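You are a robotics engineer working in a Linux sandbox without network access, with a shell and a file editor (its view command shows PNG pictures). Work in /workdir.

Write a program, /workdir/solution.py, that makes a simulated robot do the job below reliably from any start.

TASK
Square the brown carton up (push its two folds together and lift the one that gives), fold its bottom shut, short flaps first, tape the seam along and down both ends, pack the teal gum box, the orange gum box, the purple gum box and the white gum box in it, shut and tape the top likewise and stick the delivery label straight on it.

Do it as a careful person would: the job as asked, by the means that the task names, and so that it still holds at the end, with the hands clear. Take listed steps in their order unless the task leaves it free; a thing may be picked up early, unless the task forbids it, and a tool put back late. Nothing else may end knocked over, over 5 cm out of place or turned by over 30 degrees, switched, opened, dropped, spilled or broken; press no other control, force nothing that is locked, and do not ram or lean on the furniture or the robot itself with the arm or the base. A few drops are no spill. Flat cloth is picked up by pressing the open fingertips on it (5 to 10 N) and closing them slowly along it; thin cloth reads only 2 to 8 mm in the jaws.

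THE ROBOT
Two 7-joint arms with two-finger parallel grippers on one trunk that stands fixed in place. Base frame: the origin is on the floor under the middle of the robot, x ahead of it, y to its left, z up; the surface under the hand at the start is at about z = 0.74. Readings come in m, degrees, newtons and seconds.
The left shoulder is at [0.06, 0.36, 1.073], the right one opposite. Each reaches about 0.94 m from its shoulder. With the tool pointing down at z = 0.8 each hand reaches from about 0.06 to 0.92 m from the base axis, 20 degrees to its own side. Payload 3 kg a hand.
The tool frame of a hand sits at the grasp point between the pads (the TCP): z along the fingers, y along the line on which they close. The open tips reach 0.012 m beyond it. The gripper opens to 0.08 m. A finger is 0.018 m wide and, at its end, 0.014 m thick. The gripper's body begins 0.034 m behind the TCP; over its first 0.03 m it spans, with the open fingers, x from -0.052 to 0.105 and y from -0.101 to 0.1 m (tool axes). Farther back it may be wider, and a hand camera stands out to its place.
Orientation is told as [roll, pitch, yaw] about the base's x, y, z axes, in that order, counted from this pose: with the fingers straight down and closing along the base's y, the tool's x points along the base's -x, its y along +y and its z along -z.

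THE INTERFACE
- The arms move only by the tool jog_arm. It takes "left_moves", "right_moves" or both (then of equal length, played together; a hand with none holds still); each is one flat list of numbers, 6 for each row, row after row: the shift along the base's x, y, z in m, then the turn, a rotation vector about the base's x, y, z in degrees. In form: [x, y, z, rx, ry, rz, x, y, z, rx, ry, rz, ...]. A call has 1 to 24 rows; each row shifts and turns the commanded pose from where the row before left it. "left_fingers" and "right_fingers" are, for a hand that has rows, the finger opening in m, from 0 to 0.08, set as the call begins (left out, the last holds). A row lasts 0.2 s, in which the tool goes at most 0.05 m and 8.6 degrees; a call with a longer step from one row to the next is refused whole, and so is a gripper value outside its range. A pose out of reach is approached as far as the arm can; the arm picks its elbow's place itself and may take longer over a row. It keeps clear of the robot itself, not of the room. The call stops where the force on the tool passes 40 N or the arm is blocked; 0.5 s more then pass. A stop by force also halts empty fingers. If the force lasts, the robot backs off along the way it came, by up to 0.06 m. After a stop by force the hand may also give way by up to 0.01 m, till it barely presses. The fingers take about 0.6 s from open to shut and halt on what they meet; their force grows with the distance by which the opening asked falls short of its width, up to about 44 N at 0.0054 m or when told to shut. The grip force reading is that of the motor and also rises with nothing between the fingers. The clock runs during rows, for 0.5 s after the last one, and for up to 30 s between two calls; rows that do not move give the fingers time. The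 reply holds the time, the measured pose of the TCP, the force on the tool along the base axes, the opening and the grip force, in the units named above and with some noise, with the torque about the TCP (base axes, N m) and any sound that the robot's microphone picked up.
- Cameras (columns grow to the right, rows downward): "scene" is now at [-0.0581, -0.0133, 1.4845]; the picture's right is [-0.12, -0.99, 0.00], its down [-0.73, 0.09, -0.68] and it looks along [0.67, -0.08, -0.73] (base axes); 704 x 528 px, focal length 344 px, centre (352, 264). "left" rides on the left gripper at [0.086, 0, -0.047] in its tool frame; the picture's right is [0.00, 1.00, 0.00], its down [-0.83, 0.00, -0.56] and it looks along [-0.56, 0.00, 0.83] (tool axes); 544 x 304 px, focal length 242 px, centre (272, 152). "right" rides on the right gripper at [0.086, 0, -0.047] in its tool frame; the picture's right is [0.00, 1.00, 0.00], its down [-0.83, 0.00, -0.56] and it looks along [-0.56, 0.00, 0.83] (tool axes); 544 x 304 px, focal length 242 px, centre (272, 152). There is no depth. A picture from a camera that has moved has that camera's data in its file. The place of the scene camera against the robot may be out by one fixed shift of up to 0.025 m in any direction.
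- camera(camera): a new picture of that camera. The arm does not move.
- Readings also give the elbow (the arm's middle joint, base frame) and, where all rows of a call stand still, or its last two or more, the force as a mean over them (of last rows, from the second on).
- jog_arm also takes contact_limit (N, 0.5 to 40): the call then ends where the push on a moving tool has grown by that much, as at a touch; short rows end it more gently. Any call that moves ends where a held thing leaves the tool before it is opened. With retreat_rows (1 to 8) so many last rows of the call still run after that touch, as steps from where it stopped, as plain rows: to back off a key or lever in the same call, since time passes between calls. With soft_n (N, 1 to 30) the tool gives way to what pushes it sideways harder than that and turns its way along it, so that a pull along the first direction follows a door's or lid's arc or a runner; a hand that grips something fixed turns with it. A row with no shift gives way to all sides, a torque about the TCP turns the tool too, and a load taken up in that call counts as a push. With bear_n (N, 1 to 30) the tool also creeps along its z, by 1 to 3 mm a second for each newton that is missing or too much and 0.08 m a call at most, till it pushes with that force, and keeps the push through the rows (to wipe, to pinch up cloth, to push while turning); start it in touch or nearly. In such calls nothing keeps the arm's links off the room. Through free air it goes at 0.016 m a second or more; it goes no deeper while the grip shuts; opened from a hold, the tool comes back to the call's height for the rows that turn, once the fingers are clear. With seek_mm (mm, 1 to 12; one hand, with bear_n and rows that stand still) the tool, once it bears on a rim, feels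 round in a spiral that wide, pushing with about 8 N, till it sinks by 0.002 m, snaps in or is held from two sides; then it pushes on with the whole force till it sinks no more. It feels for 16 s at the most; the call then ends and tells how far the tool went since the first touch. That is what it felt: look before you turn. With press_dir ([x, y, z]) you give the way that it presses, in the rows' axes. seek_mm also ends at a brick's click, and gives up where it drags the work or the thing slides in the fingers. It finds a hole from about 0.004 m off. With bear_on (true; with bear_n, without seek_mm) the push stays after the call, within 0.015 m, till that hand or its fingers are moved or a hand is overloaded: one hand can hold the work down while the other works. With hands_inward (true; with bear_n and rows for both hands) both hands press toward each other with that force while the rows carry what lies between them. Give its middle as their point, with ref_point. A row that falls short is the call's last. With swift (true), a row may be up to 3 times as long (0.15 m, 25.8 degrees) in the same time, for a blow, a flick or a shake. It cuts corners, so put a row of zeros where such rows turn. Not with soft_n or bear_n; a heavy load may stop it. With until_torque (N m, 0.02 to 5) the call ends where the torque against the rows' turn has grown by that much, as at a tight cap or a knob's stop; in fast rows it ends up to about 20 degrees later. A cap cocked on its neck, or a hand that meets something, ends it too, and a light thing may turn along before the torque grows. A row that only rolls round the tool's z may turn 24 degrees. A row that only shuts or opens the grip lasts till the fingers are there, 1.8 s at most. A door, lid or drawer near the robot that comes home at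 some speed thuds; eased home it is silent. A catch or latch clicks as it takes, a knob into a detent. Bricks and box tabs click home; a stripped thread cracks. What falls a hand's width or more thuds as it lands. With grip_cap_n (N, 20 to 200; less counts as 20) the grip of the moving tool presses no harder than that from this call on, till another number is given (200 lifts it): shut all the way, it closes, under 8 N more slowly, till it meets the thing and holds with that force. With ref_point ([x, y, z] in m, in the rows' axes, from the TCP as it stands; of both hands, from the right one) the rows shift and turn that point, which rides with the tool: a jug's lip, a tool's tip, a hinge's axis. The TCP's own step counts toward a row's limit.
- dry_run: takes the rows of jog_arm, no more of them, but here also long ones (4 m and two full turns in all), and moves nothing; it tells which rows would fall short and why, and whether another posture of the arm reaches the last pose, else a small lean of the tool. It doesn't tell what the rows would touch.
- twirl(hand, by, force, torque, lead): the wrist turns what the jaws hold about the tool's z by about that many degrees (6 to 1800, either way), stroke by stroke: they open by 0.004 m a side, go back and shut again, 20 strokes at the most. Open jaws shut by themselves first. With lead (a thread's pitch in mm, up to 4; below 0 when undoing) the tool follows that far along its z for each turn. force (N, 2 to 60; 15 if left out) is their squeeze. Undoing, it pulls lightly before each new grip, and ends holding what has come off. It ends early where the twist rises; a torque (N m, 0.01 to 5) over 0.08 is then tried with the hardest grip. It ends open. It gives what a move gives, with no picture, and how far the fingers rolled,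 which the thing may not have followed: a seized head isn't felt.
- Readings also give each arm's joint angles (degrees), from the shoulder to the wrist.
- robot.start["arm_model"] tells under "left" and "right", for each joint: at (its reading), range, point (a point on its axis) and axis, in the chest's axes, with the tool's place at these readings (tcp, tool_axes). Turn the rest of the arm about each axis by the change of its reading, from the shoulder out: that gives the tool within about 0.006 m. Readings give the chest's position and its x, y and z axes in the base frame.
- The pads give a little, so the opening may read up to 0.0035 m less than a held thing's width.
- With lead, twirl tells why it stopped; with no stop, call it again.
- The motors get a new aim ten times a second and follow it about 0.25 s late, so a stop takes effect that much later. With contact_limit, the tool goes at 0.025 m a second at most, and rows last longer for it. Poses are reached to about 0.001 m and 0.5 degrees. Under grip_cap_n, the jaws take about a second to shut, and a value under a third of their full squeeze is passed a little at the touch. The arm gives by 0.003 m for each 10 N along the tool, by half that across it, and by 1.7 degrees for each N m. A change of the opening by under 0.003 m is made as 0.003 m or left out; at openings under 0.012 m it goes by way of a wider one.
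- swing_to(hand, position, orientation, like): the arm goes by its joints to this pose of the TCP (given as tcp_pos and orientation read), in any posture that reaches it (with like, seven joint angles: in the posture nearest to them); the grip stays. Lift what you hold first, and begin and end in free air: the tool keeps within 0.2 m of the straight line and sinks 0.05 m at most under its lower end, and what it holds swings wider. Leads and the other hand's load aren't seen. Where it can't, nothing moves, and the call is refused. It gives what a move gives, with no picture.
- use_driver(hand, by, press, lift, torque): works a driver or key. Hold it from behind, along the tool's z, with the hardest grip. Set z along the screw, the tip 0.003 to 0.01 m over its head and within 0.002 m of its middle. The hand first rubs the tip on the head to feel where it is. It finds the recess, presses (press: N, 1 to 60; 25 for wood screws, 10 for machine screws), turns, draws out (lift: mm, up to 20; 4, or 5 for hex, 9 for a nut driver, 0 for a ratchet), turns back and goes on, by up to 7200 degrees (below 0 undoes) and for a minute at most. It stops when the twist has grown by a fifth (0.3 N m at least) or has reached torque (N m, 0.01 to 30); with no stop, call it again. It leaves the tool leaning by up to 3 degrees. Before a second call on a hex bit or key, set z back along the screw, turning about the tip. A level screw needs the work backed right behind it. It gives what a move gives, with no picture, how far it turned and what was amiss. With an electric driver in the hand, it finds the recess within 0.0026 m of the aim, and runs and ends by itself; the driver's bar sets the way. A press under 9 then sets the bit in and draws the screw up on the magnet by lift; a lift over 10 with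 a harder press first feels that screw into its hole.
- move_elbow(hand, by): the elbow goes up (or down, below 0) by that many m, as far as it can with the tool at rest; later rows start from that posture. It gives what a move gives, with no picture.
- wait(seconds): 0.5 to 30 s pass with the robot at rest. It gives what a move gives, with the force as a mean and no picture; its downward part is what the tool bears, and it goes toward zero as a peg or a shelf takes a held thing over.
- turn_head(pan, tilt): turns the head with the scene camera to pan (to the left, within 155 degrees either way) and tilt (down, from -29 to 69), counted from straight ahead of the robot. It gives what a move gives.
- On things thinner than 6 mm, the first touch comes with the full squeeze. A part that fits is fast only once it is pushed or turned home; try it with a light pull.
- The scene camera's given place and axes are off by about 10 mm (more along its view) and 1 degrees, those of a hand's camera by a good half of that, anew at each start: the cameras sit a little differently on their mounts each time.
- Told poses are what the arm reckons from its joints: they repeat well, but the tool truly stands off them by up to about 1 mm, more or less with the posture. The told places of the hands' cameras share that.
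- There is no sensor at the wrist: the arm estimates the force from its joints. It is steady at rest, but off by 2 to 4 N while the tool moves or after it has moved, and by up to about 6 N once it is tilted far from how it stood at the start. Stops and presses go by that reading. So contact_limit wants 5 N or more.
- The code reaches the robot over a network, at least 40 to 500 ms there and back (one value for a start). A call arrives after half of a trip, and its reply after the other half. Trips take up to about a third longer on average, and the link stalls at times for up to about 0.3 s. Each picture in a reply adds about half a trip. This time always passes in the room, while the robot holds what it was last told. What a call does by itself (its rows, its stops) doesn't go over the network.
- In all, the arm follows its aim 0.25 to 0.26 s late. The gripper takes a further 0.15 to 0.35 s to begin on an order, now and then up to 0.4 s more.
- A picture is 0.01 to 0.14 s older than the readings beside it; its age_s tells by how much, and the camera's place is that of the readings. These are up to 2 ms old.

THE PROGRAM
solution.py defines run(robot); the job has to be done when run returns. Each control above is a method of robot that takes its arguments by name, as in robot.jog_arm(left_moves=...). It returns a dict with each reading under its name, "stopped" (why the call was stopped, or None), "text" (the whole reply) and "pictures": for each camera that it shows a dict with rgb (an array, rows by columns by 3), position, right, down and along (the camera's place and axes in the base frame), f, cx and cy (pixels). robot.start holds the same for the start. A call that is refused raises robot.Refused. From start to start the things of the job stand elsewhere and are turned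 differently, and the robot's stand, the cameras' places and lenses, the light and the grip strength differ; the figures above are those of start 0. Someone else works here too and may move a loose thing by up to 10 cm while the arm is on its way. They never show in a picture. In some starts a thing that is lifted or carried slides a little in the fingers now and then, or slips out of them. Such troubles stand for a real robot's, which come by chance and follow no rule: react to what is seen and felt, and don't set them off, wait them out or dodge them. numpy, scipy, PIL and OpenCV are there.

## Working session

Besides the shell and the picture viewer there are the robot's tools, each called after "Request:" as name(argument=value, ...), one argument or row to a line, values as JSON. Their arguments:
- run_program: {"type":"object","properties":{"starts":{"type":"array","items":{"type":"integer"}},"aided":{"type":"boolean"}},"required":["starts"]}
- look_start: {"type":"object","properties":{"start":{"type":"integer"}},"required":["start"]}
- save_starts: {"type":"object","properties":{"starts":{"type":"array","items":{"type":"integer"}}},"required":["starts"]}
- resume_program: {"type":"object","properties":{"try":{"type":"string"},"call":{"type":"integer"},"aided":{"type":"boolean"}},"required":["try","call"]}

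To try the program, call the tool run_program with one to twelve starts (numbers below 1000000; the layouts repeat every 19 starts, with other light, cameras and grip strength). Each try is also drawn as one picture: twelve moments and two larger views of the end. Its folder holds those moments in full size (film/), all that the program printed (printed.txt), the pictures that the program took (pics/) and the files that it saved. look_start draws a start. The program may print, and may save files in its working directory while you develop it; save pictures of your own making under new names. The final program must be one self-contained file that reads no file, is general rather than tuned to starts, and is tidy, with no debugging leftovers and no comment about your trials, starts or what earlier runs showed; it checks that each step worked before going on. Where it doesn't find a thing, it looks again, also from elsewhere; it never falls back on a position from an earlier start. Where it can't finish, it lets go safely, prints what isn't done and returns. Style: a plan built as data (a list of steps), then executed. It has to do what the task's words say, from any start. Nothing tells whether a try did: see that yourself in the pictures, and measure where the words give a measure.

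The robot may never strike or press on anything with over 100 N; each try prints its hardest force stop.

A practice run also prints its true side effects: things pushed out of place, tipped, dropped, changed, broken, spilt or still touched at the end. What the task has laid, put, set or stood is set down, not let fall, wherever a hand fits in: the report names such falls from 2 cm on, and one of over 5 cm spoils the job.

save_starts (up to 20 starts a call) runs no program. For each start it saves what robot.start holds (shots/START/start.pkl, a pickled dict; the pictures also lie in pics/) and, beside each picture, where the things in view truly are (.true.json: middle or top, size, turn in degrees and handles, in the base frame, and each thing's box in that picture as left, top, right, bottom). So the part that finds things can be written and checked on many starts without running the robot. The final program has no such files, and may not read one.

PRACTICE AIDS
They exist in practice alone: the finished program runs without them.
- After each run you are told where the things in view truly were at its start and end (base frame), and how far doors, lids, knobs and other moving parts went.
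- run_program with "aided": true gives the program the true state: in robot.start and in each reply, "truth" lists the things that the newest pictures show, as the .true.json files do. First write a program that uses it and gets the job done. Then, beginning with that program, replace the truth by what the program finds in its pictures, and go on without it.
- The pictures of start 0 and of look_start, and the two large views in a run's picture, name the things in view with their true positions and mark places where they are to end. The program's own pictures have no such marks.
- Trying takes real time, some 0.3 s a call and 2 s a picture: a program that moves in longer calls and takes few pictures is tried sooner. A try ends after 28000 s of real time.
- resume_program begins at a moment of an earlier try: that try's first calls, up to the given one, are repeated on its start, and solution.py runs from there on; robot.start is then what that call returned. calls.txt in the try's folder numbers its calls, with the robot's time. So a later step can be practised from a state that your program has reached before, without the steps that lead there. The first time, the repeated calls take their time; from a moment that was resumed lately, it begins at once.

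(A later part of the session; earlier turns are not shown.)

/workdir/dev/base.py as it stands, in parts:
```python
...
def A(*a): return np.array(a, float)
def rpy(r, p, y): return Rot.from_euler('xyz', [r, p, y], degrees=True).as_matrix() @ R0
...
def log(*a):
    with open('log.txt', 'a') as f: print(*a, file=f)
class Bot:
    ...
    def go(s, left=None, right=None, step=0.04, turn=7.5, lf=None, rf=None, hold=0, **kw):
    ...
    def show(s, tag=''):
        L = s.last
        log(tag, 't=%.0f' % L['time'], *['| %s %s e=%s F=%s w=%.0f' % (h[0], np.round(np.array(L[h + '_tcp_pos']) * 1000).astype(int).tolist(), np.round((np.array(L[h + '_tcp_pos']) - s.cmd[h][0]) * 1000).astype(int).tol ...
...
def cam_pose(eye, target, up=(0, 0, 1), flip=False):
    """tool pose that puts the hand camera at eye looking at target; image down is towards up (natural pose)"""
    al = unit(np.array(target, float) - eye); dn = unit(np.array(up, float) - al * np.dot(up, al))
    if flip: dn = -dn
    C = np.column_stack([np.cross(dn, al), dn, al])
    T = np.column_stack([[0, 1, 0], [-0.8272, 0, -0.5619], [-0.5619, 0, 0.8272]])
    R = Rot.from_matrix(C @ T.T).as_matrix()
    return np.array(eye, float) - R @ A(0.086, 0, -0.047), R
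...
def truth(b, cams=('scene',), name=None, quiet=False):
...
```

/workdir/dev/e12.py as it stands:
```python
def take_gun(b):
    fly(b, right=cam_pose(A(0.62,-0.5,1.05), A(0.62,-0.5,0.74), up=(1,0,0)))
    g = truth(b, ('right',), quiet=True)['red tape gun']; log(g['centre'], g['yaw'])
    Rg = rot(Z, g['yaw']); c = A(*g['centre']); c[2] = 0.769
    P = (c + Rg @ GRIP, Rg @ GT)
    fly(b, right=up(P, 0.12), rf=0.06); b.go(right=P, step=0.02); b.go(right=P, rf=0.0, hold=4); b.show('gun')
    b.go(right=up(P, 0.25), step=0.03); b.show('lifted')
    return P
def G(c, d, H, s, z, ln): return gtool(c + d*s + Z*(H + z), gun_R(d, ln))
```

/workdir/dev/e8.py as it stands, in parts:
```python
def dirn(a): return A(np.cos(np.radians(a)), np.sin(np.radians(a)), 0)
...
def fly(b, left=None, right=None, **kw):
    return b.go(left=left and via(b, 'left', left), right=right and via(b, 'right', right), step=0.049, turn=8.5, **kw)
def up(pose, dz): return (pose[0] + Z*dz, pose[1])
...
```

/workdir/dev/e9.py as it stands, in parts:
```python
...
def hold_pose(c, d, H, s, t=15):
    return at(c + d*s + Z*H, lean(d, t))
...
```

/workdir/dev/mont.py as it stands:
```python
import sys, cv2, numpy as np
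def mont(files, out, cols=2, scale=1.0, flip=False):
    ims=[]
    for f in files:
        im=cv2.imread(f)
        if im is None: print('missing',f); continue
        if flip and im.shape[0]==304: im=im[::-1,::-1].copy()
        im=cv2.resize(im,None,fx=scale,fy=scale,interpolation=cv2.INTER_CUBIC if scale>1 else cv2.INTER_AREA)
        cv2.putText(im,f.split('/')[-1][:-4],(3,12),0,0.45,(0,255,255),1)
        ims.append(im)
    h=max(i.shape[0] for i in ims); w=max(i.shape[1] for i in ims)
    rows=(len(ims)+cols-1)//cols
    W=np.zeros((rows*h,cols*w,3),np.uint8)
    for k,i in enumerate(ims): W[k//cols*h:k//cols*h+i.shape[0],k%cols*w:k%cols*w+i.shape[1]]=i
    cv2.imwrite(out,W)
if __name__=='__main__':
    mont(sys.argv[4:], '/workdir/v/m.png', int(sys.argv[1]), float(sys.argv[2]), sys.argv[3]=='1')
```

```bash
cd /workdir; dev/L; tail -1 runs/022_start12/calls.txt; python3 dev/mont.py 2 1.0 0 runs/022_start12/beside_scene.png runs/022_start12/beside_right.png
```

```text
022_start12 13:47:05
[0.666,-0.52,0.769] 24.0
gun t=134 | l [447,-114,1032] e=[0,-1,0] F=[-1,0,-1] w=24 | r [632,-554,769] e=[0,1,0] F=[-2,0,1] w=22
lifted t=137 | l [447,-114,1032] e=[0,-1,0] F=[-2,0,-1] w=24 | r [631,-555,1020] e=[-1,0,1] F=[-1,-1,-5] w=22
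held t=141 | l [448,-117,920] e=[1,-5,12] F=[-1,0,24] w=23 | r [632,-555,1020] e=[-1,1,1] F=[-2,-1,-4] w=22
   T  C[0.499,-0.018,0.851] yaw -161.0 tilt 90 bbf=81.4 btf=1.8 bw=93.1 fbf=85.3 ftf=3.6 lbf=90.7 rbf=90.4 rw=86.9
above t=145 | l [448,-117,919] e=[1,-4,12] F=[0,0,23] w=23 | r [724,-12,1161] e=[0,0,1] F=[0,0,-3] w=22
beside t=147 | l [448,-117,919] e=[1,-4,12] F=[-1,0,24] w=23 | r [704,-18,1030] e=[-1,1,0] F=[2,0,-1] w=22
   T beside C[0.499,-0.018,0.851] yaw -161.0 tilt 90 bbf=81.7 btf=1.5 bw=93.1 fbf=85.5 ftf=3.8 lbf=90.7 rbf=90.4 rw=86.9
80 147.3 s camera
```

View /workdir/v/m.png

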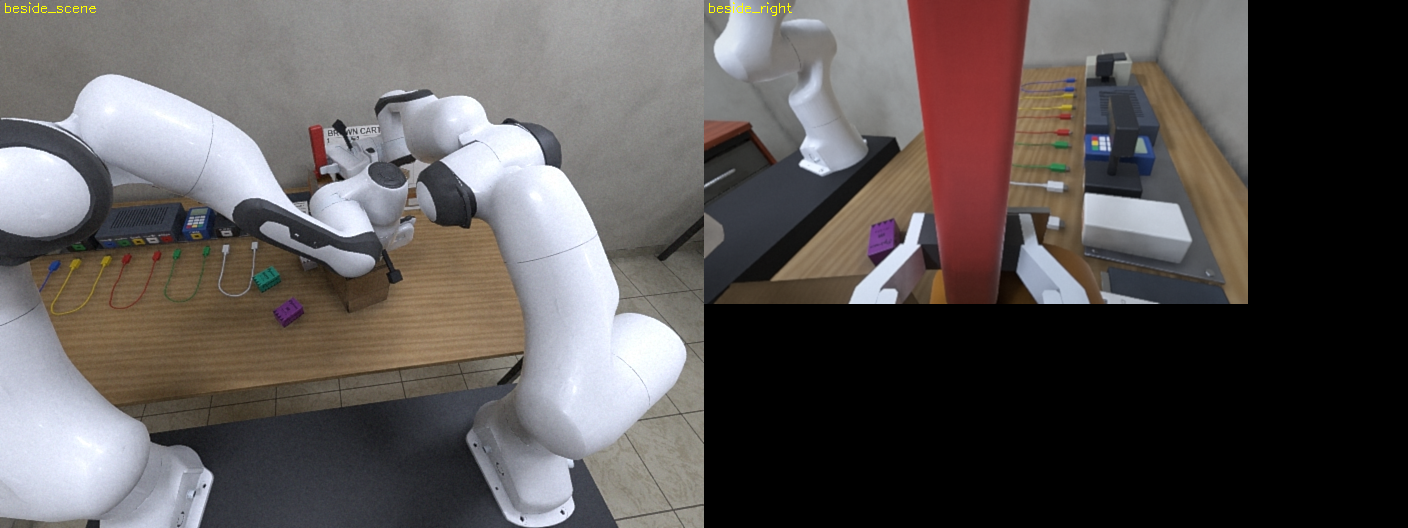

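```bash
cd /workdir/dev; cat > r15.py <<'EOF'
WORK = A(0.523, -0.085, 0.74); U = dirn(20)
def run(robot):
    b = Bot(robot); c = WORK; d = -U; H = 0.1615
    for s, op in ((0.0, 0.024), (0.07, 0.024)):
        hp = lambda z: hold_pose(c, d, H + z, s, 10)
        fly(b, left=hp(0.1), lf=op, right=(A(0.45, -0.42, 1.1), rpy(0,0,0)))
        b.go(left=hp(0.05))
        for z in (0.025, 0.015, 0.008, 0.002, -0.004, -0.008):
            b.go(left=hp(z), step=0.006, hold=3); b.show('z %.3f' % z); truth(b, ('scene', 'left'), 'h%d_%d' % (s*100, z*1000) if z == -0.004 else None)
        b.go(left=hp(0.1)); truth(b)
EOF
cat base.py e8.py e9.py e12.py r15.py > ../solution.py
```

```text
(no output)
```

Request:
resume_program(
  try="021_start12",
  call=66,
  aided=true,
)

```text
start 12: the program ran to its end; ended at 156 s after 44 calls; force stops 2, the hardest at 44 N; side effects: none; picture: runs/023_start12/film.png
truly, at the start (base frame, m): brown carton middle [0.502, -0.188, 0.742], turned -103.0 degrees; teal gum box middle [0.551, 0.181, 0.758], turned -148.0 degrees; brown carton inside top [0.462, -0.178, 0.806], turned -103.0 degrees; orange gum box middle [0.712, -0.143, 0.758], turned 179.0 degrees; purple gum box middle [0.425, 0.114, 0.758], turned -144.0 degrees; white gum box middle [0.624, 0.057, 0.758], turned -74.0 degrees; delivery label middle [0.799, 0.067, 0.815], turned -87.0 degrees; brown carton front top flap middle [0.58, -0.206, 0.742], turned to 0.0 degrees (shut 90.0, open 0.0); brown carton left top flap middle [0.584, -0.174, 0.748], turned to 0.0 degrees (shut 90.0, open 0.0); brown carton back top flap middle [0.552, -0.328, 0.75], turned to 0.0 degrees (shut 90.0, open 0.0); brown carton left wall middle [0.51, -0.156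, 0.748], turned to 2.0 degrees (shut 90.0, open 0.0); brown carton back wall middle [0.474, -0.309, 0.75], turned to 178.0 degrees (shut 90.0, open 0.0); brown carton left bottom flap middle [0.436, -0.139, 0.748], turned to 0.0 degrees (shut 90.0, open 0.0); brown carton front bottom flap middle [0.425, -0.17, 0.742], turned to 0.0 degrees (shut 90.0, open 0.0); brown carton back bottom flap middle [0.396, -0.291, 0.75], turned to 0.0 degrees (shut 90.0, open 0.0); white lead middle [0.591, 0.28, 0.743]
truly, at the end (base frame, m): brown carton middle [0.496, -0.01, 0.851], turned -161.0 degrees; teal gum box middle [0.551, 0.181, 0.758], turned -148.0 degrees; brown carton inside top [0.517, -0.071, 0.894], turned -161.0 degrees; orange gum box middle [0.712, -0.143, 0.758], turned 179.0 degrees; purple gum box middle [0.425, 0.114, 0.758], turned -144.0 degrees; white gum box middle [0.624, 0.057, 0.758], turned -74.0 degrees; delivery label middle [0.799, 0.067, 0.815], turned -87.0 degrees; brown carton right bottom flap middle [0.453, -0.094, 0.896], turned to 90.4 degrees (shut 90.0, open 0.0); brown carton back bottom flap middle [0.524, -0.111, 0.921], turned to 48.7 degrees (shut 90.0, open 0.0); brown carton front bottom flap middle [0.504, -0.034, 0.92], turned to 50.6 degrees (shut 90.0, open 0.0); brown carton right wall middle [0.422, -0.103, 0.851], turned to 86.9 degrees (shut 90.0, open 0.0); brown carton back wall middle [0.531, -0.134, 0.851], turned to 93.1 degrees (shut 90.0, open 0.0); brown carton left bottom flap middle [0.575, -0.05, 0.895], turned to 90.7 degrees (shut 90.0, open 0.0); brown carton left wall middle [0.606, -0.041, 0.851], turned to 86.9 degrees (shut 90.0, open 0.0); brown carton right top flap middle [0.422, -0.103, 0.775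], turned to 0.0 degrees (shut 90.0, open 0.0); brown carton back top flap middle [0.531, -0.133, 0.771], turned to 1.1 degrees (shut 90.0, open 0.0)
truly, parts that move: brown carton front top flap turns from 90 (shut) to 0 (open) degrees: 0 at the start, 0 to 6.4 on the way, 0.8 at the end; brown carton left top flap turns from 90 (shut) to 0 (open) degrees: 0 at the start, 0 to 0 on the way, -0 at the end; brown carton back top flap turns from 90 (shut) to 0 (open) degrees: 0 at the start, 0 to 1.9 on the way, 1.1 at the end; brown carton left wall turns from 90 (shut) to 0 (open) degrees: 2 at the start, 2 to 86.9 on the way, 86.9 at the end; brown carton back wall turns from 90 (shut) to 0 (open) degrees: 178 at the start, 93.1 to 178 on the way, 93.1 at the end; brown carton left bottom flap turns from 90 (shut) to 0 (open) degrees: 0 at the start, 0 to 90.7 on the way, 90.7 at the end; brown carton front bottom flap turns from 90 (shut) to 0 (open) degrees: 0 at the start, 0 to 85.9 on the way, 50.6 at the end; brown carton back bottom flap turns from 90 (shut) to 0 (open) degrees: 0 at the start, 0 to 81.9 on the way, 48.7 at the end
```

```bash
cd /workdir; dev/L | sed -E 's/\| r .*//; s/yaw.*tilt 90//'; python3 dev/mont.py 2 1.0 0 runs/023_start12/h0_-4_left.png runs/023_start12/h7_-4_left.png
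```

```text
023_start12 13:49:29
z 0.025 t=128 | l [513,-90,939] e=[0,-1,3] F=[0,-2,4] w=24 
   T  C[0.498,-0.017,0.851]  bbf=60.5 bw=93.1 fbf=66.8 ftf=4.5 lbf=90.7 lw=86.9 rbf=90.4 rw=86.9
z 0.015 t=130 | l [513,-90,931] e=[0,-1,4] F=[1,-1,7] w=24 
   T  C[0.497,-0.015,0.851]  bbf=68.0 bw=93.1 fbf=74.8 ftf=5.4 lbf=90.7 lw=86.9 rbf=90.4 rw=86.9
z 0.008 t=132 | l [513,-90,925] e=[0,-2,5] F=[2,-2,7] w=23 
   T  C[0.497,-0.014,0.851]  bbf=75.7 bw=93.1 fbf=80.8 ftf=6.4 lbf=90.7 lw=86.9 rbf=90.4 rw=86.9
z 0.002 t=134 | l [513,-91,922] e=[1,-2,8] F=[-1,-1,14] w=23 
   T  C[0.497,-0.014,0.851]  bbf=79.5 bw=93.1 fbf=83.6 ftf=6.0 lbf=90.7 lw=86.9 rbf=90.4 rw=86.9
z -0.004 t=136 | l [514,-92,920] e=[1,-3,12] F=[-1,0,21] w=23 
   T h0_-4 C[0.498,-0.016,0.851]  bbf=81.1 bw=93.1 fbf=85.1 ftf=4.5 lbf=90.7 lw=86.9 rbf=90.4 rw=86.9
z -0.008 t=138 | l [514,-93,919] e=[1,-4,15] F=[0,0,28] w=23 
   T  C[0.498,-0.016,0.851]  bbf=81.9 bw=93.1 fbf=85.9 ftf=3.8 lbf=90.7 lw=86.9 rbf=90.4 rw=86.9
   T  C[0.497,-0.013,0.851]  bbf=48.7 bw=93.1 fbf=50.6 ftf=1.7 lbf=90.7 lw=86.9 rbf=90.4 rw=86.9
z 0.025 t=144 | l [447,-113,938] e=[0,0,1] F=[-1,0,3] w=24 
   T  C[0.497,-0.014,0.851]  bbf=60.2 bw=93.1 fbf=50.6 ftf=1.4 lbf=90.7 lw=86.9 rbf=90.4 rw=86.9
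z 0.015 t=146 | l [446,-114,930] e=[0,-1,3] F=[1,-1,6] w=24 
   T  C[0.496,-0.011,0.851]  bbf=67.6 bw=93.1 fbf=56.8 ftf=4.4 lbf=90.7 lw=86.9 rbf=90.4 rw=86.9
z 0.008 t=148 | l [447,-114,928] e=[0,-2,9] F=[0,0,17] w=24 
   T  C[0.496,-0.011,0.851]  bbf=68.5 bw=93.1 fbf=57.7 ftf=4.1 lbf=90.7 lw=86.9 rbf=90.4 rw=86.9
z 0.002 t=150 | l [447,-115,928] e=[0,-2,14] F=[1,0,30] w=24 
   T  C[0.496,-0.012,0.851]  bbf=68.8 bw=93.1 fbf=58.0 ftf=3.5 lbf=90.7 lw=86.9 rbf=90.4 rw=86.9
STOPPED stopped in row 4 (left hand): the force on the tool passed its limit at 42 N (the readings are from after the 
z -0.004 t=152 | l [447,-116,929] e=[0,0,0] F=[-2,0,4] w=25 
   T h7_-4 C[0.496,-0.013,0.852]  bbf=68.6 btf=1.5 bw=93.1 fbf=50.6 ftf=1.2 lbf=90.7 lw=86.9 rbf=90.4 rw=86.9
STOPPED stopped in row 5 (left hand): the force on the tool passed its limit at 44 N (the readings are from after the 
z -0.008 t=154 | l [448,-117,928] e=[0,0,0] F=[-1,1,6] w=24 
   T  C[0.496,-0.014,0.851]  bbf=69.0 btf=1.9 bw=93.1 fbf=50.8 lbf=90.7 lw=86.9 rbf=90.4 rw=86.9
   T  C[0.496,-0.01,0.851]  bbf=48.7 btf=1.1 bw=93.1 fbf=50.6 lbf=90.7 lw=86.9 rbf=90.4 rw=86.9
```

View /workdir/v/m.png

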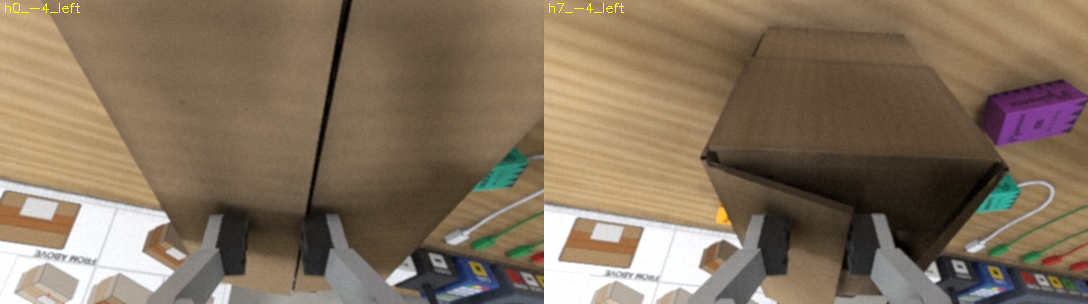

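```bash
cd /workdir/dev; cat > r14.py <<'EOF'
WORK = A(0.522, -0.083, 0.74); U = dirn(20)
def run(robot):
    b = Bot(robot); c = WORK; d = -U; H = 0.1615
    hp = lambda z: hold_pose(c, d, H + z, 0.07, 10)
    fly(b, left=hp(0.12), lf=0.046)
    take_gun(b)
    b.go(left=hp(0.05))
    for z in (0.008, 0.0, -0.005):
        b.go(left=hp(z), step=0.006, hold=3); b.show('held'); truth(b)
    fly(b, right=G(c, d, H, -0.15, 0.08, -10))
    b.go(right=G(c, d, H, -0.13, -0.05, -10), hold=2); b.show('beside'); truth(b, ('scene', 'left'), 'beside')
    g = lambda *a: G(c, d, H, *a)
    for s in (-0.114, -0.110, -0.107):
        b.go(right=g(s, -0.05, -10), step=0.004, hold=3); b.show('wall %.3f' % s); truth(b)
    b.go(right=[g(-0.107, -0.025, -10)], step=0.006, hold=2); b.show('up'); truth(b)
    b.go(right=[g(-0.107, 0, -10)], step=0.006, hold=2); b.show('up'); truth(b)
    b.go(right=[g(-0.099 - 0.008*np.cos(a), 0.008*np.sin(a), -10) for a in np.radians((30, 60, 90))], step=0.004, hold=2); b.show('corner'); truth(b)
    b.go(right=g(-0.07, 0.008, -10), step=0.006, hold=2); b.show('along'); truth(b, ('scene', 'left'), 'along')
EOF
cat base.py e8.py e9.py e12.py r14.py > ../solution.py
```

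```text
(no output)
```

Request:
resume_program(
  try="021_start12",
  call=66,
  aided=true,
)

```text
start 12: the program ran to its end; ended at 167 s after 33 calls; force stops 0; side effects: gum carton back bottom is still touched; gum carton front bottom is still touched; tape gun is still touched; picture: runs/024_start12/film.png
truly, at the start (base frame, m): brown carton middle [0.502, -0.188, 0.742], turned -103.0 degrees; teal gum box middle [0.551, 0.181, 0.758], turned -148.0 degrees; brown carton inside top [0.462, -0.178, 0.806], turned -103.0 degrees; orange gum box middle [0.712, -0.143, 0.758], turned 179.0 degrees; purple gum box middle [0.425, 0.114, 0.758], turned -144.0 degrees; white gum box middle [0.624, 0.057, 0.758], turned -74.0 degrees; delivery label middle [0.799, 0.067, 0.815], turned -87.0 degrees; brown carton front top flap middle [0.58, -0.206, 0.742], turned to 0.0 degrees (shut 90.0, open 0.0); brown carton left top flap middle [0.584, -0.174, 0.748], turned to 0.0 degrees (shut 90.0, open 0.0); brown carton back top flap middle [0.552, -0.328, 0.75], turned to 0.0 degrees (shut 90.0, open 0.0); brown carton left wall middle [0.51, -0.156, 0.748], turned to 2.0 degrees (shut 90.0, open 0.0); brown carton back wall middle [0.474, -0.309, 0.75], turned to 178.0 degrees (shut 90.0, open 0.0); brown carton left bottom flap middle [0.436, -0.139, 0.748], turned to 0.0 degrees (shut 90.0, open 0.0); brown carton front bottom flap middle [0.425, -0.17, 0.742], turned to 0.0 degrees (shut 90.0, open 0.0); brown carton back bottom flap middle [0.396, -0.291, 0.75], turned to 0.0 degrees (shut 90.0, open 0.0); white lead middle [0.591, 0.28, 0.743]
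truly, at the end (base frame, m): brown carton middle [0.5, -0.024, 0.851], turned -160.0 degrees; teal gum box middle [0.551, 0.181, 0.758], turned -148.0 degrees; brown carton inside top [0.523, -0.084, 0.893], turned -160.0 degrees; purple gum box middle [0.425, 0.114, 0.758], turned -144.0 degrees; white gum box middle [0.624, 0.057, 0.758], turned -74.0 degrees; delivery label middle [0.799, 0.067, 0.815], turned -87.0 degrees; brown carton right bottom flap middle [0.459, -0.109, 0.895], turned to 90.4 degrees (shut 90.0, open 0.0); brown carton right wall middle [0.429, -0.119, 0.851], turned to 86.9 degrees (shut 90.0, open 0.0); red tape gun middle [0.654, -0.034, 1.042], turned -160.0 degrees; brown carton back bottom flap middle [0.528, -0.117, 0.899], turned to 90.4 degrees (shut 90.0, open 0.0); brown carton front bottom flap middle [0.511, -0.054, 0.899], turned to 90.4 degrees (shut 90.0, open 0.0); brown carton back wall middle [0.539, -0.147, 0.851], turned to 93.1 degrees (shut 90.0, open 0.0); brown carton right top flap middle [0.429, -0.119, 0.775], turned to 0.0 degrees (shut 90.0, open 0.0); brown carton left bottom flap middle [0.58, -0.061, 0.895], turned to 90.7 degrees (shut 90.0, open 0.0); brown carton back top flap middle [0.538, -0.146, 0.771], turned to 1.1 degrees (shut 90.0, open 0.0); brown carton front top flap middle [0.501, -0.024, 0.771], turned to 0.0 degrees (shut 90.0, open 0.0)
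truly, parts that move: brown carton front top flap turns from 90 (shut) to 0 (open) degrees: 0 at the start, -0.2 to 0.5 on the way, 0 at the end; brown carton left top flap turns from 90 (shut) to 0 (open) degrees: 0 at the start, 0 to 0 on the way, 0 at the end; brown carton back top flap turns from 90 (shut) to 0 (open) degrees: 0 at the start, 0 to 1.4 on the way, 1.1 at the end; brown carton left wall turns from 90 (shut) to 0 (open) degrees: 2 at the start, 2 to 86.9 on the way, 86.9 at the end; brown carton back wall turns from 90 (shut) to 0 (open) degrees: 178 at the start, 93.1 to 178 on the way, 93.1 at the end; brown carton left bottom flap turns from 90 (shut) to 0 (open) degrees: 0 at the start, 0 to 90.7 on the way, 90.7 at the end; brown carton front bottom flap turns from 90 (shut) to 0 (open) degrees: 0 at the start, 0 to 90.4 on the way, 90.4 at the end; brown carton back bottom flap turns from 90 (shut) to 0 (open) degrees: 0 at the start, 0 to 90.4 on the way, 90.4 at the end
```

```bash
cd /workdir; sed -i 's/ i\\\[\[^N\]\*None\/\/;/ i\\[[^N]*None\/\/; s\/ (lw|rw|bw)=(8[6-9]|9[0-3])\\.[0-9]\/\/g; s\/ (lbf|rbf)=9[01]\\.[0-9]\/\/g; s\/ tilt 90\/\/;/' dev/L; dev/L; tail -1 runs/024_start12/calls.txt
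```

```text
024_start12 13:53:37
[0.666,-0.52,0.769] 24.0
gun t=136 | l [447,-111,1031] e=[1,0,0] F=[-1,0,0] w=46 | r [632,-555,770] e=[-1,0,1] F=[-1,0,0] w=22
lifted t=138 | l [447,-111,1031] e=[1,-1,0] F=[0,0,1] w=46 | r [632,-555,1020] e=[-1,0,1] F=[0,0,-5] w=22
held t=142 | l [447,-112,923] e=[1,-1,3] F=[-2,1,9] w=46 | r [632,-556,1020] e=[-1,0,1] F=[0,0,-5] w=22
   T  C[0.501,-0.024,0.851] yaw -160.0 bbf=78.8 fbf=79.3
held t=144 | l [447,-112,916] e=[1,-2,4] F=[-1,1,11] w=45 | r [632,-556,1020] e=[-1,0,1] F=[0,0,-5] w=22
   T  C[0.5,-0.023,0.851] yaw -160.0 bbf=88.6 fbf=89.1
held t=145 | l [447,-113,914] e=[1,-3,8] F=[0,2,18] w=45 | r [632,-555,1020] e=[-1,0,1] F=[0,0,-5] w=22
   T  C[0.501,-0.024,0.851] yaw -160.0 bbf=90.4 btf=1.4 fbf=90.4
beside t=152 | l [447,-113,914] e=[1,-2,8] F=[-1,1,17] w=45 | r [703,-17,1031] e=[-1,0,1] F=[2,-1,-1] w=22
   T beside C[0.501,-0.024,0.851] yaw -160.0 bbf=90.4 btf=1.2 fbf=90.4
wall -0.114 t=154 | l [447,-113,914] e=[1,-2,8] F=[-1,1,17] w=45 | r [688,-22,1030] e=[-1,0,1] F=[2,0,-1] w=22
   T  C[0.501,-0.024,0.851] yaw -160.0 bbf=90.4 btf=1.2 fbf=90.4
wall -0.110 t=156 | l [447,-113,914] e=[1,-2,8] F=[-1,1,17] w=45 | r [685,-23,1031] e=[0,0,1] F=[2,0,-2] w=22
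   T  C[0.501,-0.024,0.851] yaw -160.0 bbf=90.4 btf=1.2 fbf=90.4
wall -0.107 t=158 | l [447,-113,914] e=[1,-2,8] F=[-2,1,17] w=45 | r [682,-24,1031] e=[-1,1,1] F=[5,0,-2] w=22
   T  C[0.5,-0.024,0.852] yaw -160.0 bbf=90.4 btf=1.2 fbf=90.4
up t=160 | l [447,-113,914] e=[1,-2,8] F=[-2,1,18] w=45 | r [683,-24,1056] e=[0,1,1] F=[4,1,-3] w=22
   T  C[0.5,-0.024,0.852] yaw -160.0 bbf=90.4 btf=1.2 fbf=90.4
up t=162 | l [447,-113,914] e=[1,-2,8] F=[-1,1,17] w=46 | r [682,-24,1081] e=[0,0,2] F=[3,0,-1] w=22
   T  C[0.501,-0.024,0.851] yaw -160.0 bbf=90.4 btf=1.2 fbf=90.4
corner t=164 | l [447,-113,914] e=[1,-2,8] F=[-1,0,17] w=46 | r [675,-27,1090] e=[0,1,3] F=[5,1,0] w=22
   T  C[0.5,-0.024,0.851] yaw -160.0 bbf=90.4 btf=1.2 fbf=90.4
along t=166 | l [447,-113,914] e=[1,-2,8] F=[-1,1,17] w=46 | r [646,-36,1091] e=[-2,1,3] F=[3,0,6] w=22
   T along C[0.5,-0.024,0.851] yaw -160.0 bbf=90.4 btf=1.1 fbf=90.4
99 166.7 s camera
```

```bash
cd /workdir/dev; cat > r16.py <<'EOF'
WORK = A(0.522, -0.083, 0.74); U = dirn(20)
def run(robot):
    b = Bot(robot); c = WORK; d = -U; H = 0.1615; w = np.cross(Z, U)
    g = lambda *a: G(c, d, H, *a)
    b.go(right=g(-0.06, 0.003, -10), step=0.006, hold=2); b.show('along')
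    b.go(left=up(b.cmd['left'], 0.08)); b.show('free'); truth(b)
    b.go(left=(b.cmd['left'][0] + A(-0.03, 0.15, 0.02), None))
    fly(b, left=cam_pose(c + w*0.24 + U*0.13 + Z*0.25, c + U*0.08 + Z*0.14)); truth(b, ('left',), 'a')
    b.go(right=g(-0.02, 0.003, 0), step=0.006, hold=2); b.show('along'); truth(b, ('left', 'scene'), 'b')
    b.go(right=g(0.04, 0.003, 20), step=0.006, hold=2); b.show('along'); truth(b, ('left', 'scene'), 'c')
EOF
cat base.py e8.py e9.py e12.py r16.py > ../solution.py
```

```text
(no output)
```

Request:
resume_program(
  try="024_start12",
  call=99,
  aided=true,
)

```text
start 12: the program ran to its end; ended at 185 s after 12 calls; force stops 0; side effects: tape gun is still touched; picture: runs/025_start12/film.png
truly, at the start (base frame, m): brown carton middle [0.502, -0.188, 0.742], turned -103.0 degrees; teal gum box middle [0.551, 0.181, 0.758], turned -148.0 degrees; brown carton inside top [0.462, -0.178, 0.806], turned -103.0 degrees; orange gum box middle [0.712, -0.143, 0.758], turned 179.0 degrees; purple gum box middle [0.425, 0.114, 0.758], turned -144.0 degrees; white gum box middle [0.624, 0.057, 0.758], turned -74.0 degrees; delivery label middle [0.799, 0.067, 0.815], turned -87.0 degrees; brown carton front top flap middle [0.58, -0.206, 0.742], turned to 0.0 degrees (shut 90.0, open 0.0); brown carton left top flap middle [0.584, -0.174, 0.748], turned to 0.0 degrees (shut 90.0, open 0.0); brown carton back top flap middle [0.552, -0.328, 0.75], turned to 0.0 degrees (shut 90.0, open 0.0); brown carton left wall middle [0.51, -0.156, 0.748], turned to 2.0 degrees (shut 90.0, open 0.0); brown carton back wall middle [0.474, -0.309, 0.75], turned to 178.0 degrees (shut 90.0, open 0.0); brown carton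 left bottom flap middle [0.436, -0.139, 0.748], turned to 0.0 degrees (shut 90.0, open 0.0); brown carton front bottom flap middle [0.425, -0.17, 0.742], turned to 0.0 degrees (shut 90.0, open 0.0); brown carton back bottom flap middle [0.396, -0.291, 0.75], turned to 0.0 degrees (shut 90.0, open 0.0); white lead middle [0.591, 0.28, 0.743]
truly, at the end (base frame, m): brown carton middle [0.5, -0.023, 0.851], turned -160.0 degrees; teal gum box middle [0.551, 0.181, 0.758], turned -148.0 degrees; brown carton inside top [0.522, -0.084, 0.894], turned -160.0 degrees; orange gum box middle [0.712, -0.143, 0.758], turned 179.0 degrees; purple gum box middle [0.425, 0.114, 0.758], turned -144.0 degrees; white gum box middle [0.624, 0.057, 0.758], turned -74.0 degrees; delivery label middle [0.799, 0.067, 0.815], turned -87.0 degrees; red tape gun middle [0.486, -0.096, 1.062], turned 19.0 degrees; brown carton left bottom flap middle [0.58, -0.061, 0.895], turned to 90.7 degrees (shut 90.0, open 0.0); brown carton front bottom flap middle [0.511, -0.053, 0.899], turned to 90.4 degrees (shut 90.0, open 0.0); brown carton right bottom flap middle [0.459, -0.109, 0.895], turned to 90.5 degrees (shut 90.0, open 0.0); brown carton left wall middle [0.61, -0.052, 0.851], turned to 86.9 degrees (shut 90.0, open 0.0); brown carton back bottom flap middle [0.527, -0.116, 0.899], turned to 90.4 degrees (shut 90.0, open 0.0); brown carton right wall middle [0.428, -0.118, 0.851], turned to 86.9 degrees (shut 90.0, open 0.0); brown carton front top flap middle [0.5, -0.024, 0.771], turned to 0.6 degrees (shut 90.0, open 0.0); brown carton left top flap middle [0.61, -0.052, 0.775], turned to -0.0 degrees (shut 90.0, open 0.0)
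truly, parts that move: brown carton front top flap turns from 90 (shut) to 0 (open) degrees: 0 at the start, 0 to 0.6 on the way, 0.6 at the end; brown carton left top flap turns from 90 (shut) to 0 (open) degrees: 0 at the start, 0 to 0 on the way, -0 at the end; brown carton back top flap turns from 90 (shut) to 0 (open) degrees: 0 at the start, 0 to 1.4 on the way, 0.4 at the end; brown carton left wall turns from 90 (shut) to 0 (open) degrees: 2 at the start, 2 to 86.9 on the way, 86.9 at the end; brown carton back wall turns from 90 (shut) to 0 (open) degrees: 178 at the start, 93.1 to 178 on the way, 93.1 at the end; brown carton left bottom flap turns from 90 (shut) to 0 (open) degrees: 0 at the start, 0 to 90.7 on the way, 90.7 at the end; brown carton front bottom flap turns from 90 (shut) to 0 (open) degrees: 0 at the start, 0 to 90.4 on the way, 90.4 at the end; brown carton back bottom flap turns from 90 (shut) to 0 (open) degrees: 0 at the start, 0 to 90.4 on the way, 90.4 at the end
```

```bash
cd /workdir; dev/L; python3 dev/mont.py 2 1.0 1 runs/025_start12/{a,b,c}_left.png
```

```text
025_start12 13:57:27
along t=168 | l [447,-113,914] e=[0,0,0] F=[-1,1,17] w=46 | r [639,-40,1086] e=[0,1,4] F=[4,2,13] w=23
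free t=170 | l [447,-111,986] e=[0,2,-8] F=[-1,0,-1] w=46 | r [639,-40,1086] e=[0,1,3] F=[3,2,12] w=23
   T  C[0.5,-0.023,0.851] yaw -160.0 bbf=90.4 fbf=90.4
   T a C[0.5,-0.023,0.851] yaw -160.0 bbf=90.4 fbf=90.4
along t=179 | l [575,91,986] e=[-1,1,-9] F=[-1,0,0] w=46 | r [572,-65,1095] e=[1,0,4] F=[6,2,17] w=24
   T b C[0.5,-0.023,0.851] yaw -160.0 bbf=90.4 fbf=90.4
along t=185 | l [575,91,986] e=[-1,1,-9] F=[-1,0,1] w=46 | r [454,-107,1093] e=[1,1,3] F=[5,1,13] w=23
   T c C[0.5,-0.023,0.851] yaw -160.0 bbf=90.4 fbf=90.4
```

View /workdir/v/m.png

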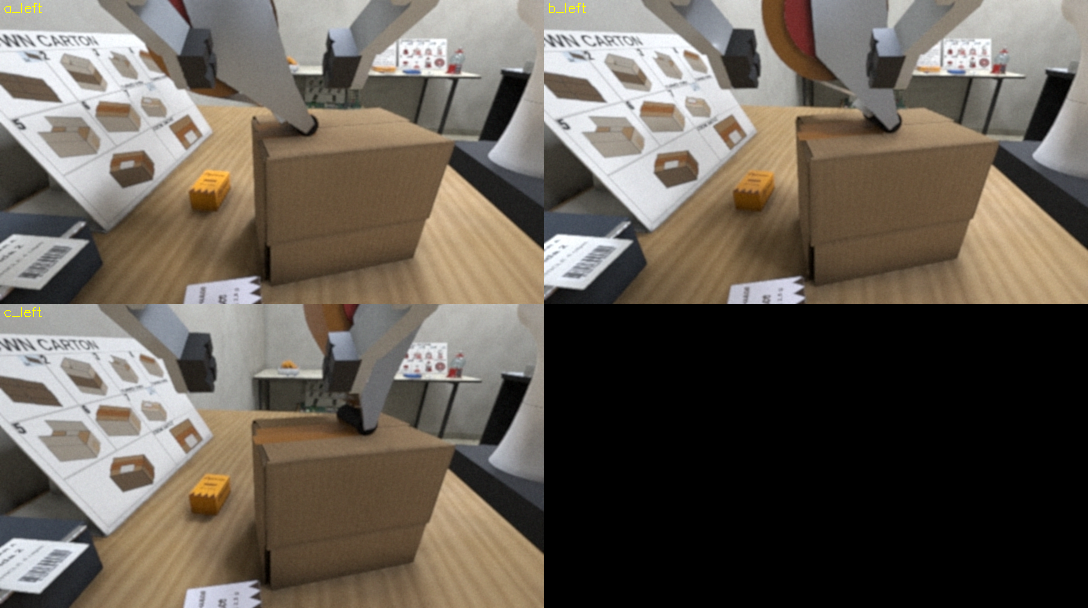

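```bash
cd /workdir/dev; tail -1 ../runs/025_start12/calls.txt; cat > r17.py <<'EOF'
WORK = A(0.522, -0.083, 0.74); U = dirn(20)
def run(robot):
    b = Bot(robot); c = WORK; d = -U; H = 0.1615; w = np.cross(Z, U)
    g = lambda *a: G(c, d, H, *a)
    fly(b, left=cam_pose(c + w*0.22 - U*0.17 + Z*0.20, c - U*0.10 + Z*0.13), lf=0.08)
    b.go(right=[g(0.06, 0.004, 30), g(0.08, 0.005, 42), g(0.099, 0.005, 52)], step=0.008, hold=2); b.show('end'); truth(b, ('left',), 'a')
    b.go(right=[g(0.099 + 0.008*np.sin(a), 0.006*np.cos(a), 52) for a in np.radians((30, 60, 90))], step=0.004, hold=2); b.show('corner'); truth(b, ('left',))
    b.go(right=g(0.107, -0.025, 52), step=0.006, hold=2); b.show('down'); truth(b, ('left',), 'b')
    b.go(right=g(0.107, -0.05, 52), step=0.006, hold=2); b.show('down'); truth(b, ('left',), 'c')
    b.go(right=g(0.13, -0.05, 52), step=0.006, hold=2); b.show('off'); truth(b, ('left',), 'd')
EOF
cat base.py e8.py e9.py e12.py r17.py > ../solution.py
```

```text
111 184.9 s camera
```

Request:
resume_program(
  try="025_start12",
  call=111,
  aided=true,
)

```text
start 12: the program ran to its end; ended at 201 s after 11 calls; force stops 0; side effects: tape gun is still touched; picture: runs/026_start12/film.png
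truly, at the start (base frame, m): brown carton middle [0.502, -0.188, 0.742], turned -103.0 degrees; teal gum box middle [0.551, 0.181, 0.758], turned -148.0 degrees; brown carton inside top [0.462, -0.178, 0.806], turned -103.0 degrees; orange gum box middle [0.712, -0.143, 0.758], turned 179.0 degrees; purple gum box middle [0.425, 0.114, 0.758], turned -144.0 degrees; white gum box middle [0.624, 0.057, 0.758], turned -74.0 degrees; delivery label middle [0.799, 0.067, 0.815], turned -87.0 degrees; brown carton front top flap middle [0.58, -0.206, 0.742], turned to 0.0 degrees (shut 90.0, open 0.0); brown carton left top flap middle [0.584, -0.174, 0.748], turned to 0.0 degrees (shut 90.0, open 0.0); brown carton back top flap middle [0.552, -0.328, 0.75], turned to 0.0 degrees (shut 90.0, open 0.0); brown carton left wall middle [0.51, -0.156, 0.748], turned to 2.0 degrees (shut 90.0, open 0.0); brown carton back wall middle [0.474, -0.309, 0.75], turned to 178.0 degrees (shut 90.0, open 0.0); brown carton left bottom flap middle [0.436, -0.139, 0.748], turned to 0.0 degrees (shut 90.0, open 0.0); brown carton front bottom flap middle [0.425, -0.17, 0.742], turned to 0.0 degrees (shut 90.0, open 0.0); brown carton back bottom flap middle [0.396, -0.291, 0.75], turned to 0.0 degrees (shut 90.0, open 0.0); white lead middle [0.591, 0.28, 0.743]
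truly, at the end (base frame, m): brown carton middle [0.5, -0.023, 0.852], turned -160.0 degrees; brown carton inside top [0.522, -0.084, 0.894], turned -160.0 degrees; orange gum box middle [0.712, -0.143, 0.758], turned 179.0 degrees; purple gum box middle [0.425, 0.114, 0.758], turned -144.0 degrees; white gum box middle [0.624, 0.057, 0.758], turned -74.0 degrees; delivery label middle [0.799, 0.067, 0.815], turned -87.0 degrees; red tape gun middle [0.322, -0.157, 0.995], turned 19.0 degrees; brown carton right bottom flap middle [0.458, -0.109, 0.895], turned to 90.5 degrees (shut 90.0, open 0.0); brown carton right wall middle [0.428, -0.118, 0.851], turned to 86.9 degrees (shut 90.0, open 0.0); brown carton front bottom flap middle [0.511, -0.054, 0.9], turned to 90.4 degrees (shut 90.0, open 0.0); brown carton back bottom flap middle [0.527, -0.116, 0.9], turned to 90.4 degrees (shut 90.0, open 0.0); brown carton right top flap middle [0.428, -0.118, 0.775], turned to 0.0 degrees (shut 90.0, open 0.0); brown carton front top flap middle [0.5, -0.024, 0.772], turned to 0.5 degrees (shut 90.0, open 0.0)
truly, parts that move: brown carton front top flap turns from 90 (shut) to 0 (open) degrees: 0 at the start, 0 to 0.6 on the way, 0.5 at the end; brown carton left top flap turns from 90 (shut) to 0 (open) degrees: 0 at the start, 0 to 0 on the way, 0 at the end; brown carton back top flap turns from 90 (shut) to 0 (open) degrees: 0 at the start, 0 to 1.1 on the way, 0.4 at the end; brown carton left wall turns from 90 (shut) to 0 (open) degrees: 2 at the start, 2 to 86.9 on the way, 86.9 at the end; brown carton back wall turns from 90 (shut) to 0 (open) degrees: 178 at the start, 93.1 to 178 on the way, 93.1 at the end; brown carton left bottom flap turns from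 90 (shut) to 0 (open) degrees: 0 at the start, 0 to 90.7 on the way, 90.7 at the end; brown carton front bottom flap turns from 90 (shut) to 0 (open) degrees: 0 at the start, 0 to 90.4 on the way, 90.4 at the end; brown carton back bottom flap turns from 90 (shut) to 0 (open) degrees: 0 at the start, 0 to 90.4 on the way, 90.4 at the end
```

```bash
cd /workdir; dev/L; python3 dev/mont.py 2 1.0 1 runs/026_start12/{a,b,c,d}_left.png
```

```text
026_start12 14:01:13
end t=192 | l [346,-10,958] e=[1,1,0] F=[0,1,1] w=80 | r [309,-161,1042] e=[0,-1,-5] F=[3,0,5] w=24
   T a C[0.5,-0.023,0.851] yaw -160.0 bbf=90.4 fbf=90.4
corner t=194 | l [346,-10,958] e=[1,1,0] F=[0,0,0] w=80 | r [302,-164,1038] e=[0,0,-3] F=[3,0,11] w=24
   T  C[0.498,-0.024,0.853] yaw -160.0 bbf=90.4 fbf=90.4
down t=197 | l [346,-10,958] e=[1,1,0] F=[-1,0,0] w=80 | r [301,-164,1013] e=[-1,-1,-3] F=[1,0,11] w=27
   T b C[0.5,-0.023,0.851] yaw -160.0 bbf=90.4 fbf=90.4
down t=199 | l [346,-10,958] e=[0,1,0] F=[-1,1,1] w=80 | r [302,-164,989] e=[0,-1,-2] F=[1,0,12] w=31
   T c C[0.5,-0.023,0.851] yaw -160.0 bbf=90.4 fbf=90.4
off t=201 | l [346,-10,958] e=[0,1,0] F=[-1,1,1] w=80 | r [280,-172,989] e=[0,-1,-3] F=[4,1,10] w=31
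   T d C[0.5,-0.023,0.852] yaw -160.0 bbf=90.4 fbf=90.4
```

View /workdir/v/m.png

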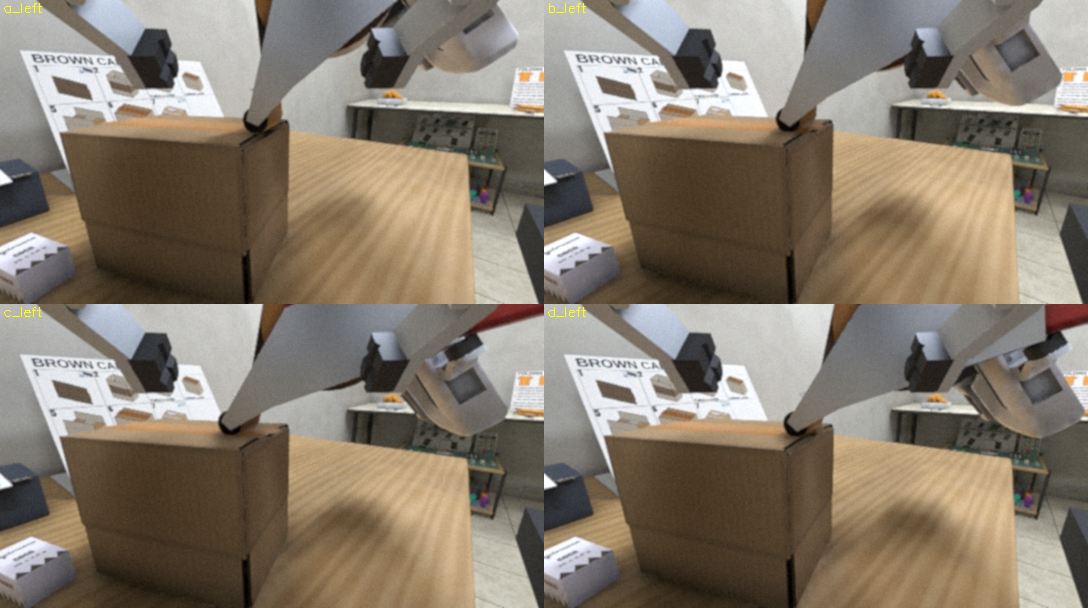

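```bash
cd /workdir/dev; cat >> e12.py <<'EOF'
def gshow(b, d, tag):
    L = b.last; F = A(*L['right_contact_force']); T = A(*L['right_wrist_torque'])
    log(tag, 't=%.0f Fd=%.1f Fz=%.1f tq=%.2f w=%.1f | lF=%s' % (L['time'], F @ d, F[2], T @ np.cross(Z, d), L['right_opening']*1e3, np.round(L['left_contact_force']).astype(int).tolist()))
EOF
cat > r17.py <<'EOF'
WORK = A(0.522, -0.083, 0.74); U = dirn(20)
def run(robot):
    b = Bot(robot); c = WORK; d = -U; H = 0.1615; w = np.cross(Z, U)
    g = lambda *a: G(c, d, H, *a)
    def st(tag, L, pic=None, step=0.006):
        b.go(right=[g(*a) for a in L], step=step, turn=4, hold=3); gshow(b, d, tag)
        if pic: truth(b, ('left',), pic)
    fly(b, left=cam_pose(c + w*0.22 - U*0.17 + Z*0.20, c - U*0.10 + Z*0.13), lf=0.08)
    st('a', [(0.05, 0.005, 15), (0.06, 0.005, 10), (0.07, 0.005, 5)])
    st('b', [(0.099, 0.006, 5)], 'a')
    st('c', [(0.108, 0.005, 5), (0.114, 0.0, 8)], 'b', 0.004)
    st('d', [(0.114, -0.004, l) for l in range(12, 53, 4)], 'c')
    st('e', [(0.110, -0.012, 52)], None, 0.004)
    st('f', [(0.108, -0.03, 52)])
    st('g', [(0.108, -0.052, 52)], 'd')
    st('h', [(0.13, -0.052, 52)], 'e')
    st('i', [(0.15, -0.052, 52)], 'f')
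EOF
cat base.py e8.py e9.py e12.py r17.py > ../solution.py
```

```text
(no output)
```

Request:
resume_program(
  try="025_start12",
  call=111,
  aided=true,
)

```text
start 12: the program ran to its end; ended at 214 s after 17 calls; force stops 0; side effects: tape gun is still touched; picture: runs/027_start12/film.png
truly, at the start (base frame, m): brown carton middle [0.502, -0.188, 0.742], turned -103.0 degrees; teal gum box middle [0.551, 0.181, 0.758], turned -148.0 degrees; brown carton inside top [0.462, -0.178, 0.806], turned -103.0 degrees; orange gum box middle [0.712, -0.143, 0.758], turned 179.0 degrees; purple gum box middle [0.425, 0.114, 0.758], turned -144.0 degrees; white gum box middle [0.624, 0.057, 0.758], turned -74.0 degrees; delivery label middle [0.799, 0.067, 0.815], turned -87.0 degrees; brown carton front top flap middle [0.58, -0.206, 0.742], turned to 0.0 degrees (shut 90.0, open 0.0); brown carton left top flap middle [0.584, -0.174, 0.748], turned to 0.0 degrees (shut 90.0, open 0.0); brown carton back top flap middle [0.552, -0.328, 0.75], turned to 0.0 degrees (shut 90.0, open 0.0); brown carton left wall middle [0.51, -0.156, 0.748], turned to 2.0 degrees (shut 90.0, open 0.0); brown carton back wall middle [0.474, -0.309, 0.75], turned to 178.0 degrees (shut 90.0, open 0.0); brown carton left bottom flap middle [0.436, -0.139, 0.748], turned to 0.0 degrees (shut 90.0, open 0.0); brown carton front bottom flap middle [0.425, -0.17, 0.742], turned to 0.0 degrees (shut 90.0, open 0.0); brown carton back bottom flap middle [0.396, -0.291, 0.75], turned to 0.0 degrees (shut 90.0, open 0.0); white lead middle [0.591, 0.28, 0.743]
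truly, at the end (base frame, m): brown carton middle [0.64, -0.224, 0.893], turned -129.0 degrees; brown carton inside top [0.684, -0.237, 0.831], turned -129.0 degrees; orange gum box middle [0.712, -0.143, 0.758], turned 179.0 degrees; purple gum box middle [0.425, 0.114, 0.758], turned -144.0 degrees; white gum box middle [0.624, 0.057, 0.758], turned -74.0 degrees; delivery label middle [0.799, 0.067, 0.815], turned -87.0 degrees; red tape gun middle [0.3, -0.164, 0.971], turned 19.0 degrees; brown carton front top flap middle [0.578, -0.174, 0.892], turned to 0.3 degrees (shut 90.0, open 0.0); brown carton left top flap middle [0.648, -0.093, 0.856], turned to 0.1 degrees (shut 90.0, open 0.0); brown carton right top flap middle [0.531, -0.237, 0.804], turned to 1.3 degrees (shut 90.0, open 0.0); brown carton back top flap middle [0.595, -0.152, 0.768], turned to 1.4 degrees (shut 90.0, open 0.0); brown carton right wall middle [0.59, -0.286, 0.804], turned to 86.9 degrees (shut 90.0, open 0.0); brown carton left wall middle [0.708, -0.14, 0.856], turned to 86.9 degrees (shut 90.0, open 0.0); brown carton back wall middle [0.658, -0.202, 0.767], turned to 93.1 degrees (shut 90.0, open 0.0); brown carton front bottom flap middle [0.683, -0.247, 0.862], turned to 90.3 degrees (shut 90.0, open 0.0); brown carton left bottom flap middle [0.722, -0.192, 0.849], turned to 90.7 degrees (shut 90.0, open 0.0)
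truly, parts that move: brown carton front top flap turns from 90 (shut) to 0 (open) degrees: 0 at the start, 0 to 0.6 on the way, 0.3 at the end; brown carton left top flap turns from 90 (shut) to 0 (open) degrees: 0 at the start, 0 to 0.1 on the way, 0.1 at the end; brown carton back top flap turns from 90 (shut) to 0 (open) degrees: 0 at the start, 0 to 1.4 on the way, 1.4 at the end; brown carton left wall turns from 90 (shut) to 0 (open) degrees: 2 at the start, 2 to 86.9 on the way, 86.9 at the end; brown carton back wall turns from 90 (shut) to 0 (open) degrees: 178 at the start, 93.1 to 178 on the way, 93.1 at the end; brown carton left bottom flap turns from 90 (shut) to 0 (open) degrees: 0 at the start, 0 to 90.7 on the way, 90.7 at the end; brown carton front bottom flap turns from 90 (shut) to 0 (open) degrees: 0 at the start, 0 to 90.4 on the way, 90.3 at the end; brown carton back bottom flap turns from 90 (shut) to 0 (open) degrees: 0 at the start, 0 to 90.4 on the way, 90.4 at the end
```

```bash
cd /workdir; dev/L; python3 dev/mont.py 3 0.85 1 runs/027_start12/{a,b,c,d,e,f}_left.png
```

```text
027_start12 14:04:19
a t=190 Fd=-3.7 Fz=19.8 tq=-0.07 w=22.0 | lF=[0,1,2]
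b t=192 Fd=-0.5 Fz=13.4 tq=-0.62 w=22.2 | lF=[0,1,2]
   T a C[0.482,-0.029,0.865] yaw -160.0 bbf=90.4 fbf=90.4
c t=195 Fd=0.0 Fz=11.2 tq=-0.82 w=23.3 | lF=[0,1,1]
   T b C[0.46,-0.036,0.875] yaw -160.0 tilt 89 bbf=90.4 fbf=90.4
d t=203 Fd=-2.4 Fz=-2.4 tq=-0.16 w=22.0 | lF=[-1,0,0]
   T c C[0.64,-0.224,0.893] yaw -129.0 tilt 164 btf=1.4 fbf=90.3 rtf=1.3
e t=205 Fd=-0.4 Fz=-1.0 tq=-0.11 w=22.0 | lF=[-1,0,0]
f t=207 Fd=-1.4 Fz=-0.8 tq=-0.09 w=22.0 | lF=[-1,0,0]
g t=209 Fd=-0.9 Fz=-1.2 tq=-0.15 w=22.0 | lF=[-1,0,0]
   T d C[0.64,-0.224,0.893] yaw -129.0 tilt 164 btf=1.4 fbf=90.3 rtf=1.3
h t=212 Fd=-3.0 Fz=-2.8 tq=-0.10 w=22.0 | lF=[-2,0,-1]
   T e C[0.64,-0.224,0.893] yaw -129.0 tilt 164 btf=1.4 rtf=1.3
i t=214 Fd=-3.5 Fz=-1.6 tq=-0.09 w=22.0 | lF=[-2,0,0]
   T f C[0.64,-0.224,0.893] yaw -129.0 tilt 164 btf=1.4 fbf=90.3 rtf=1.3
```

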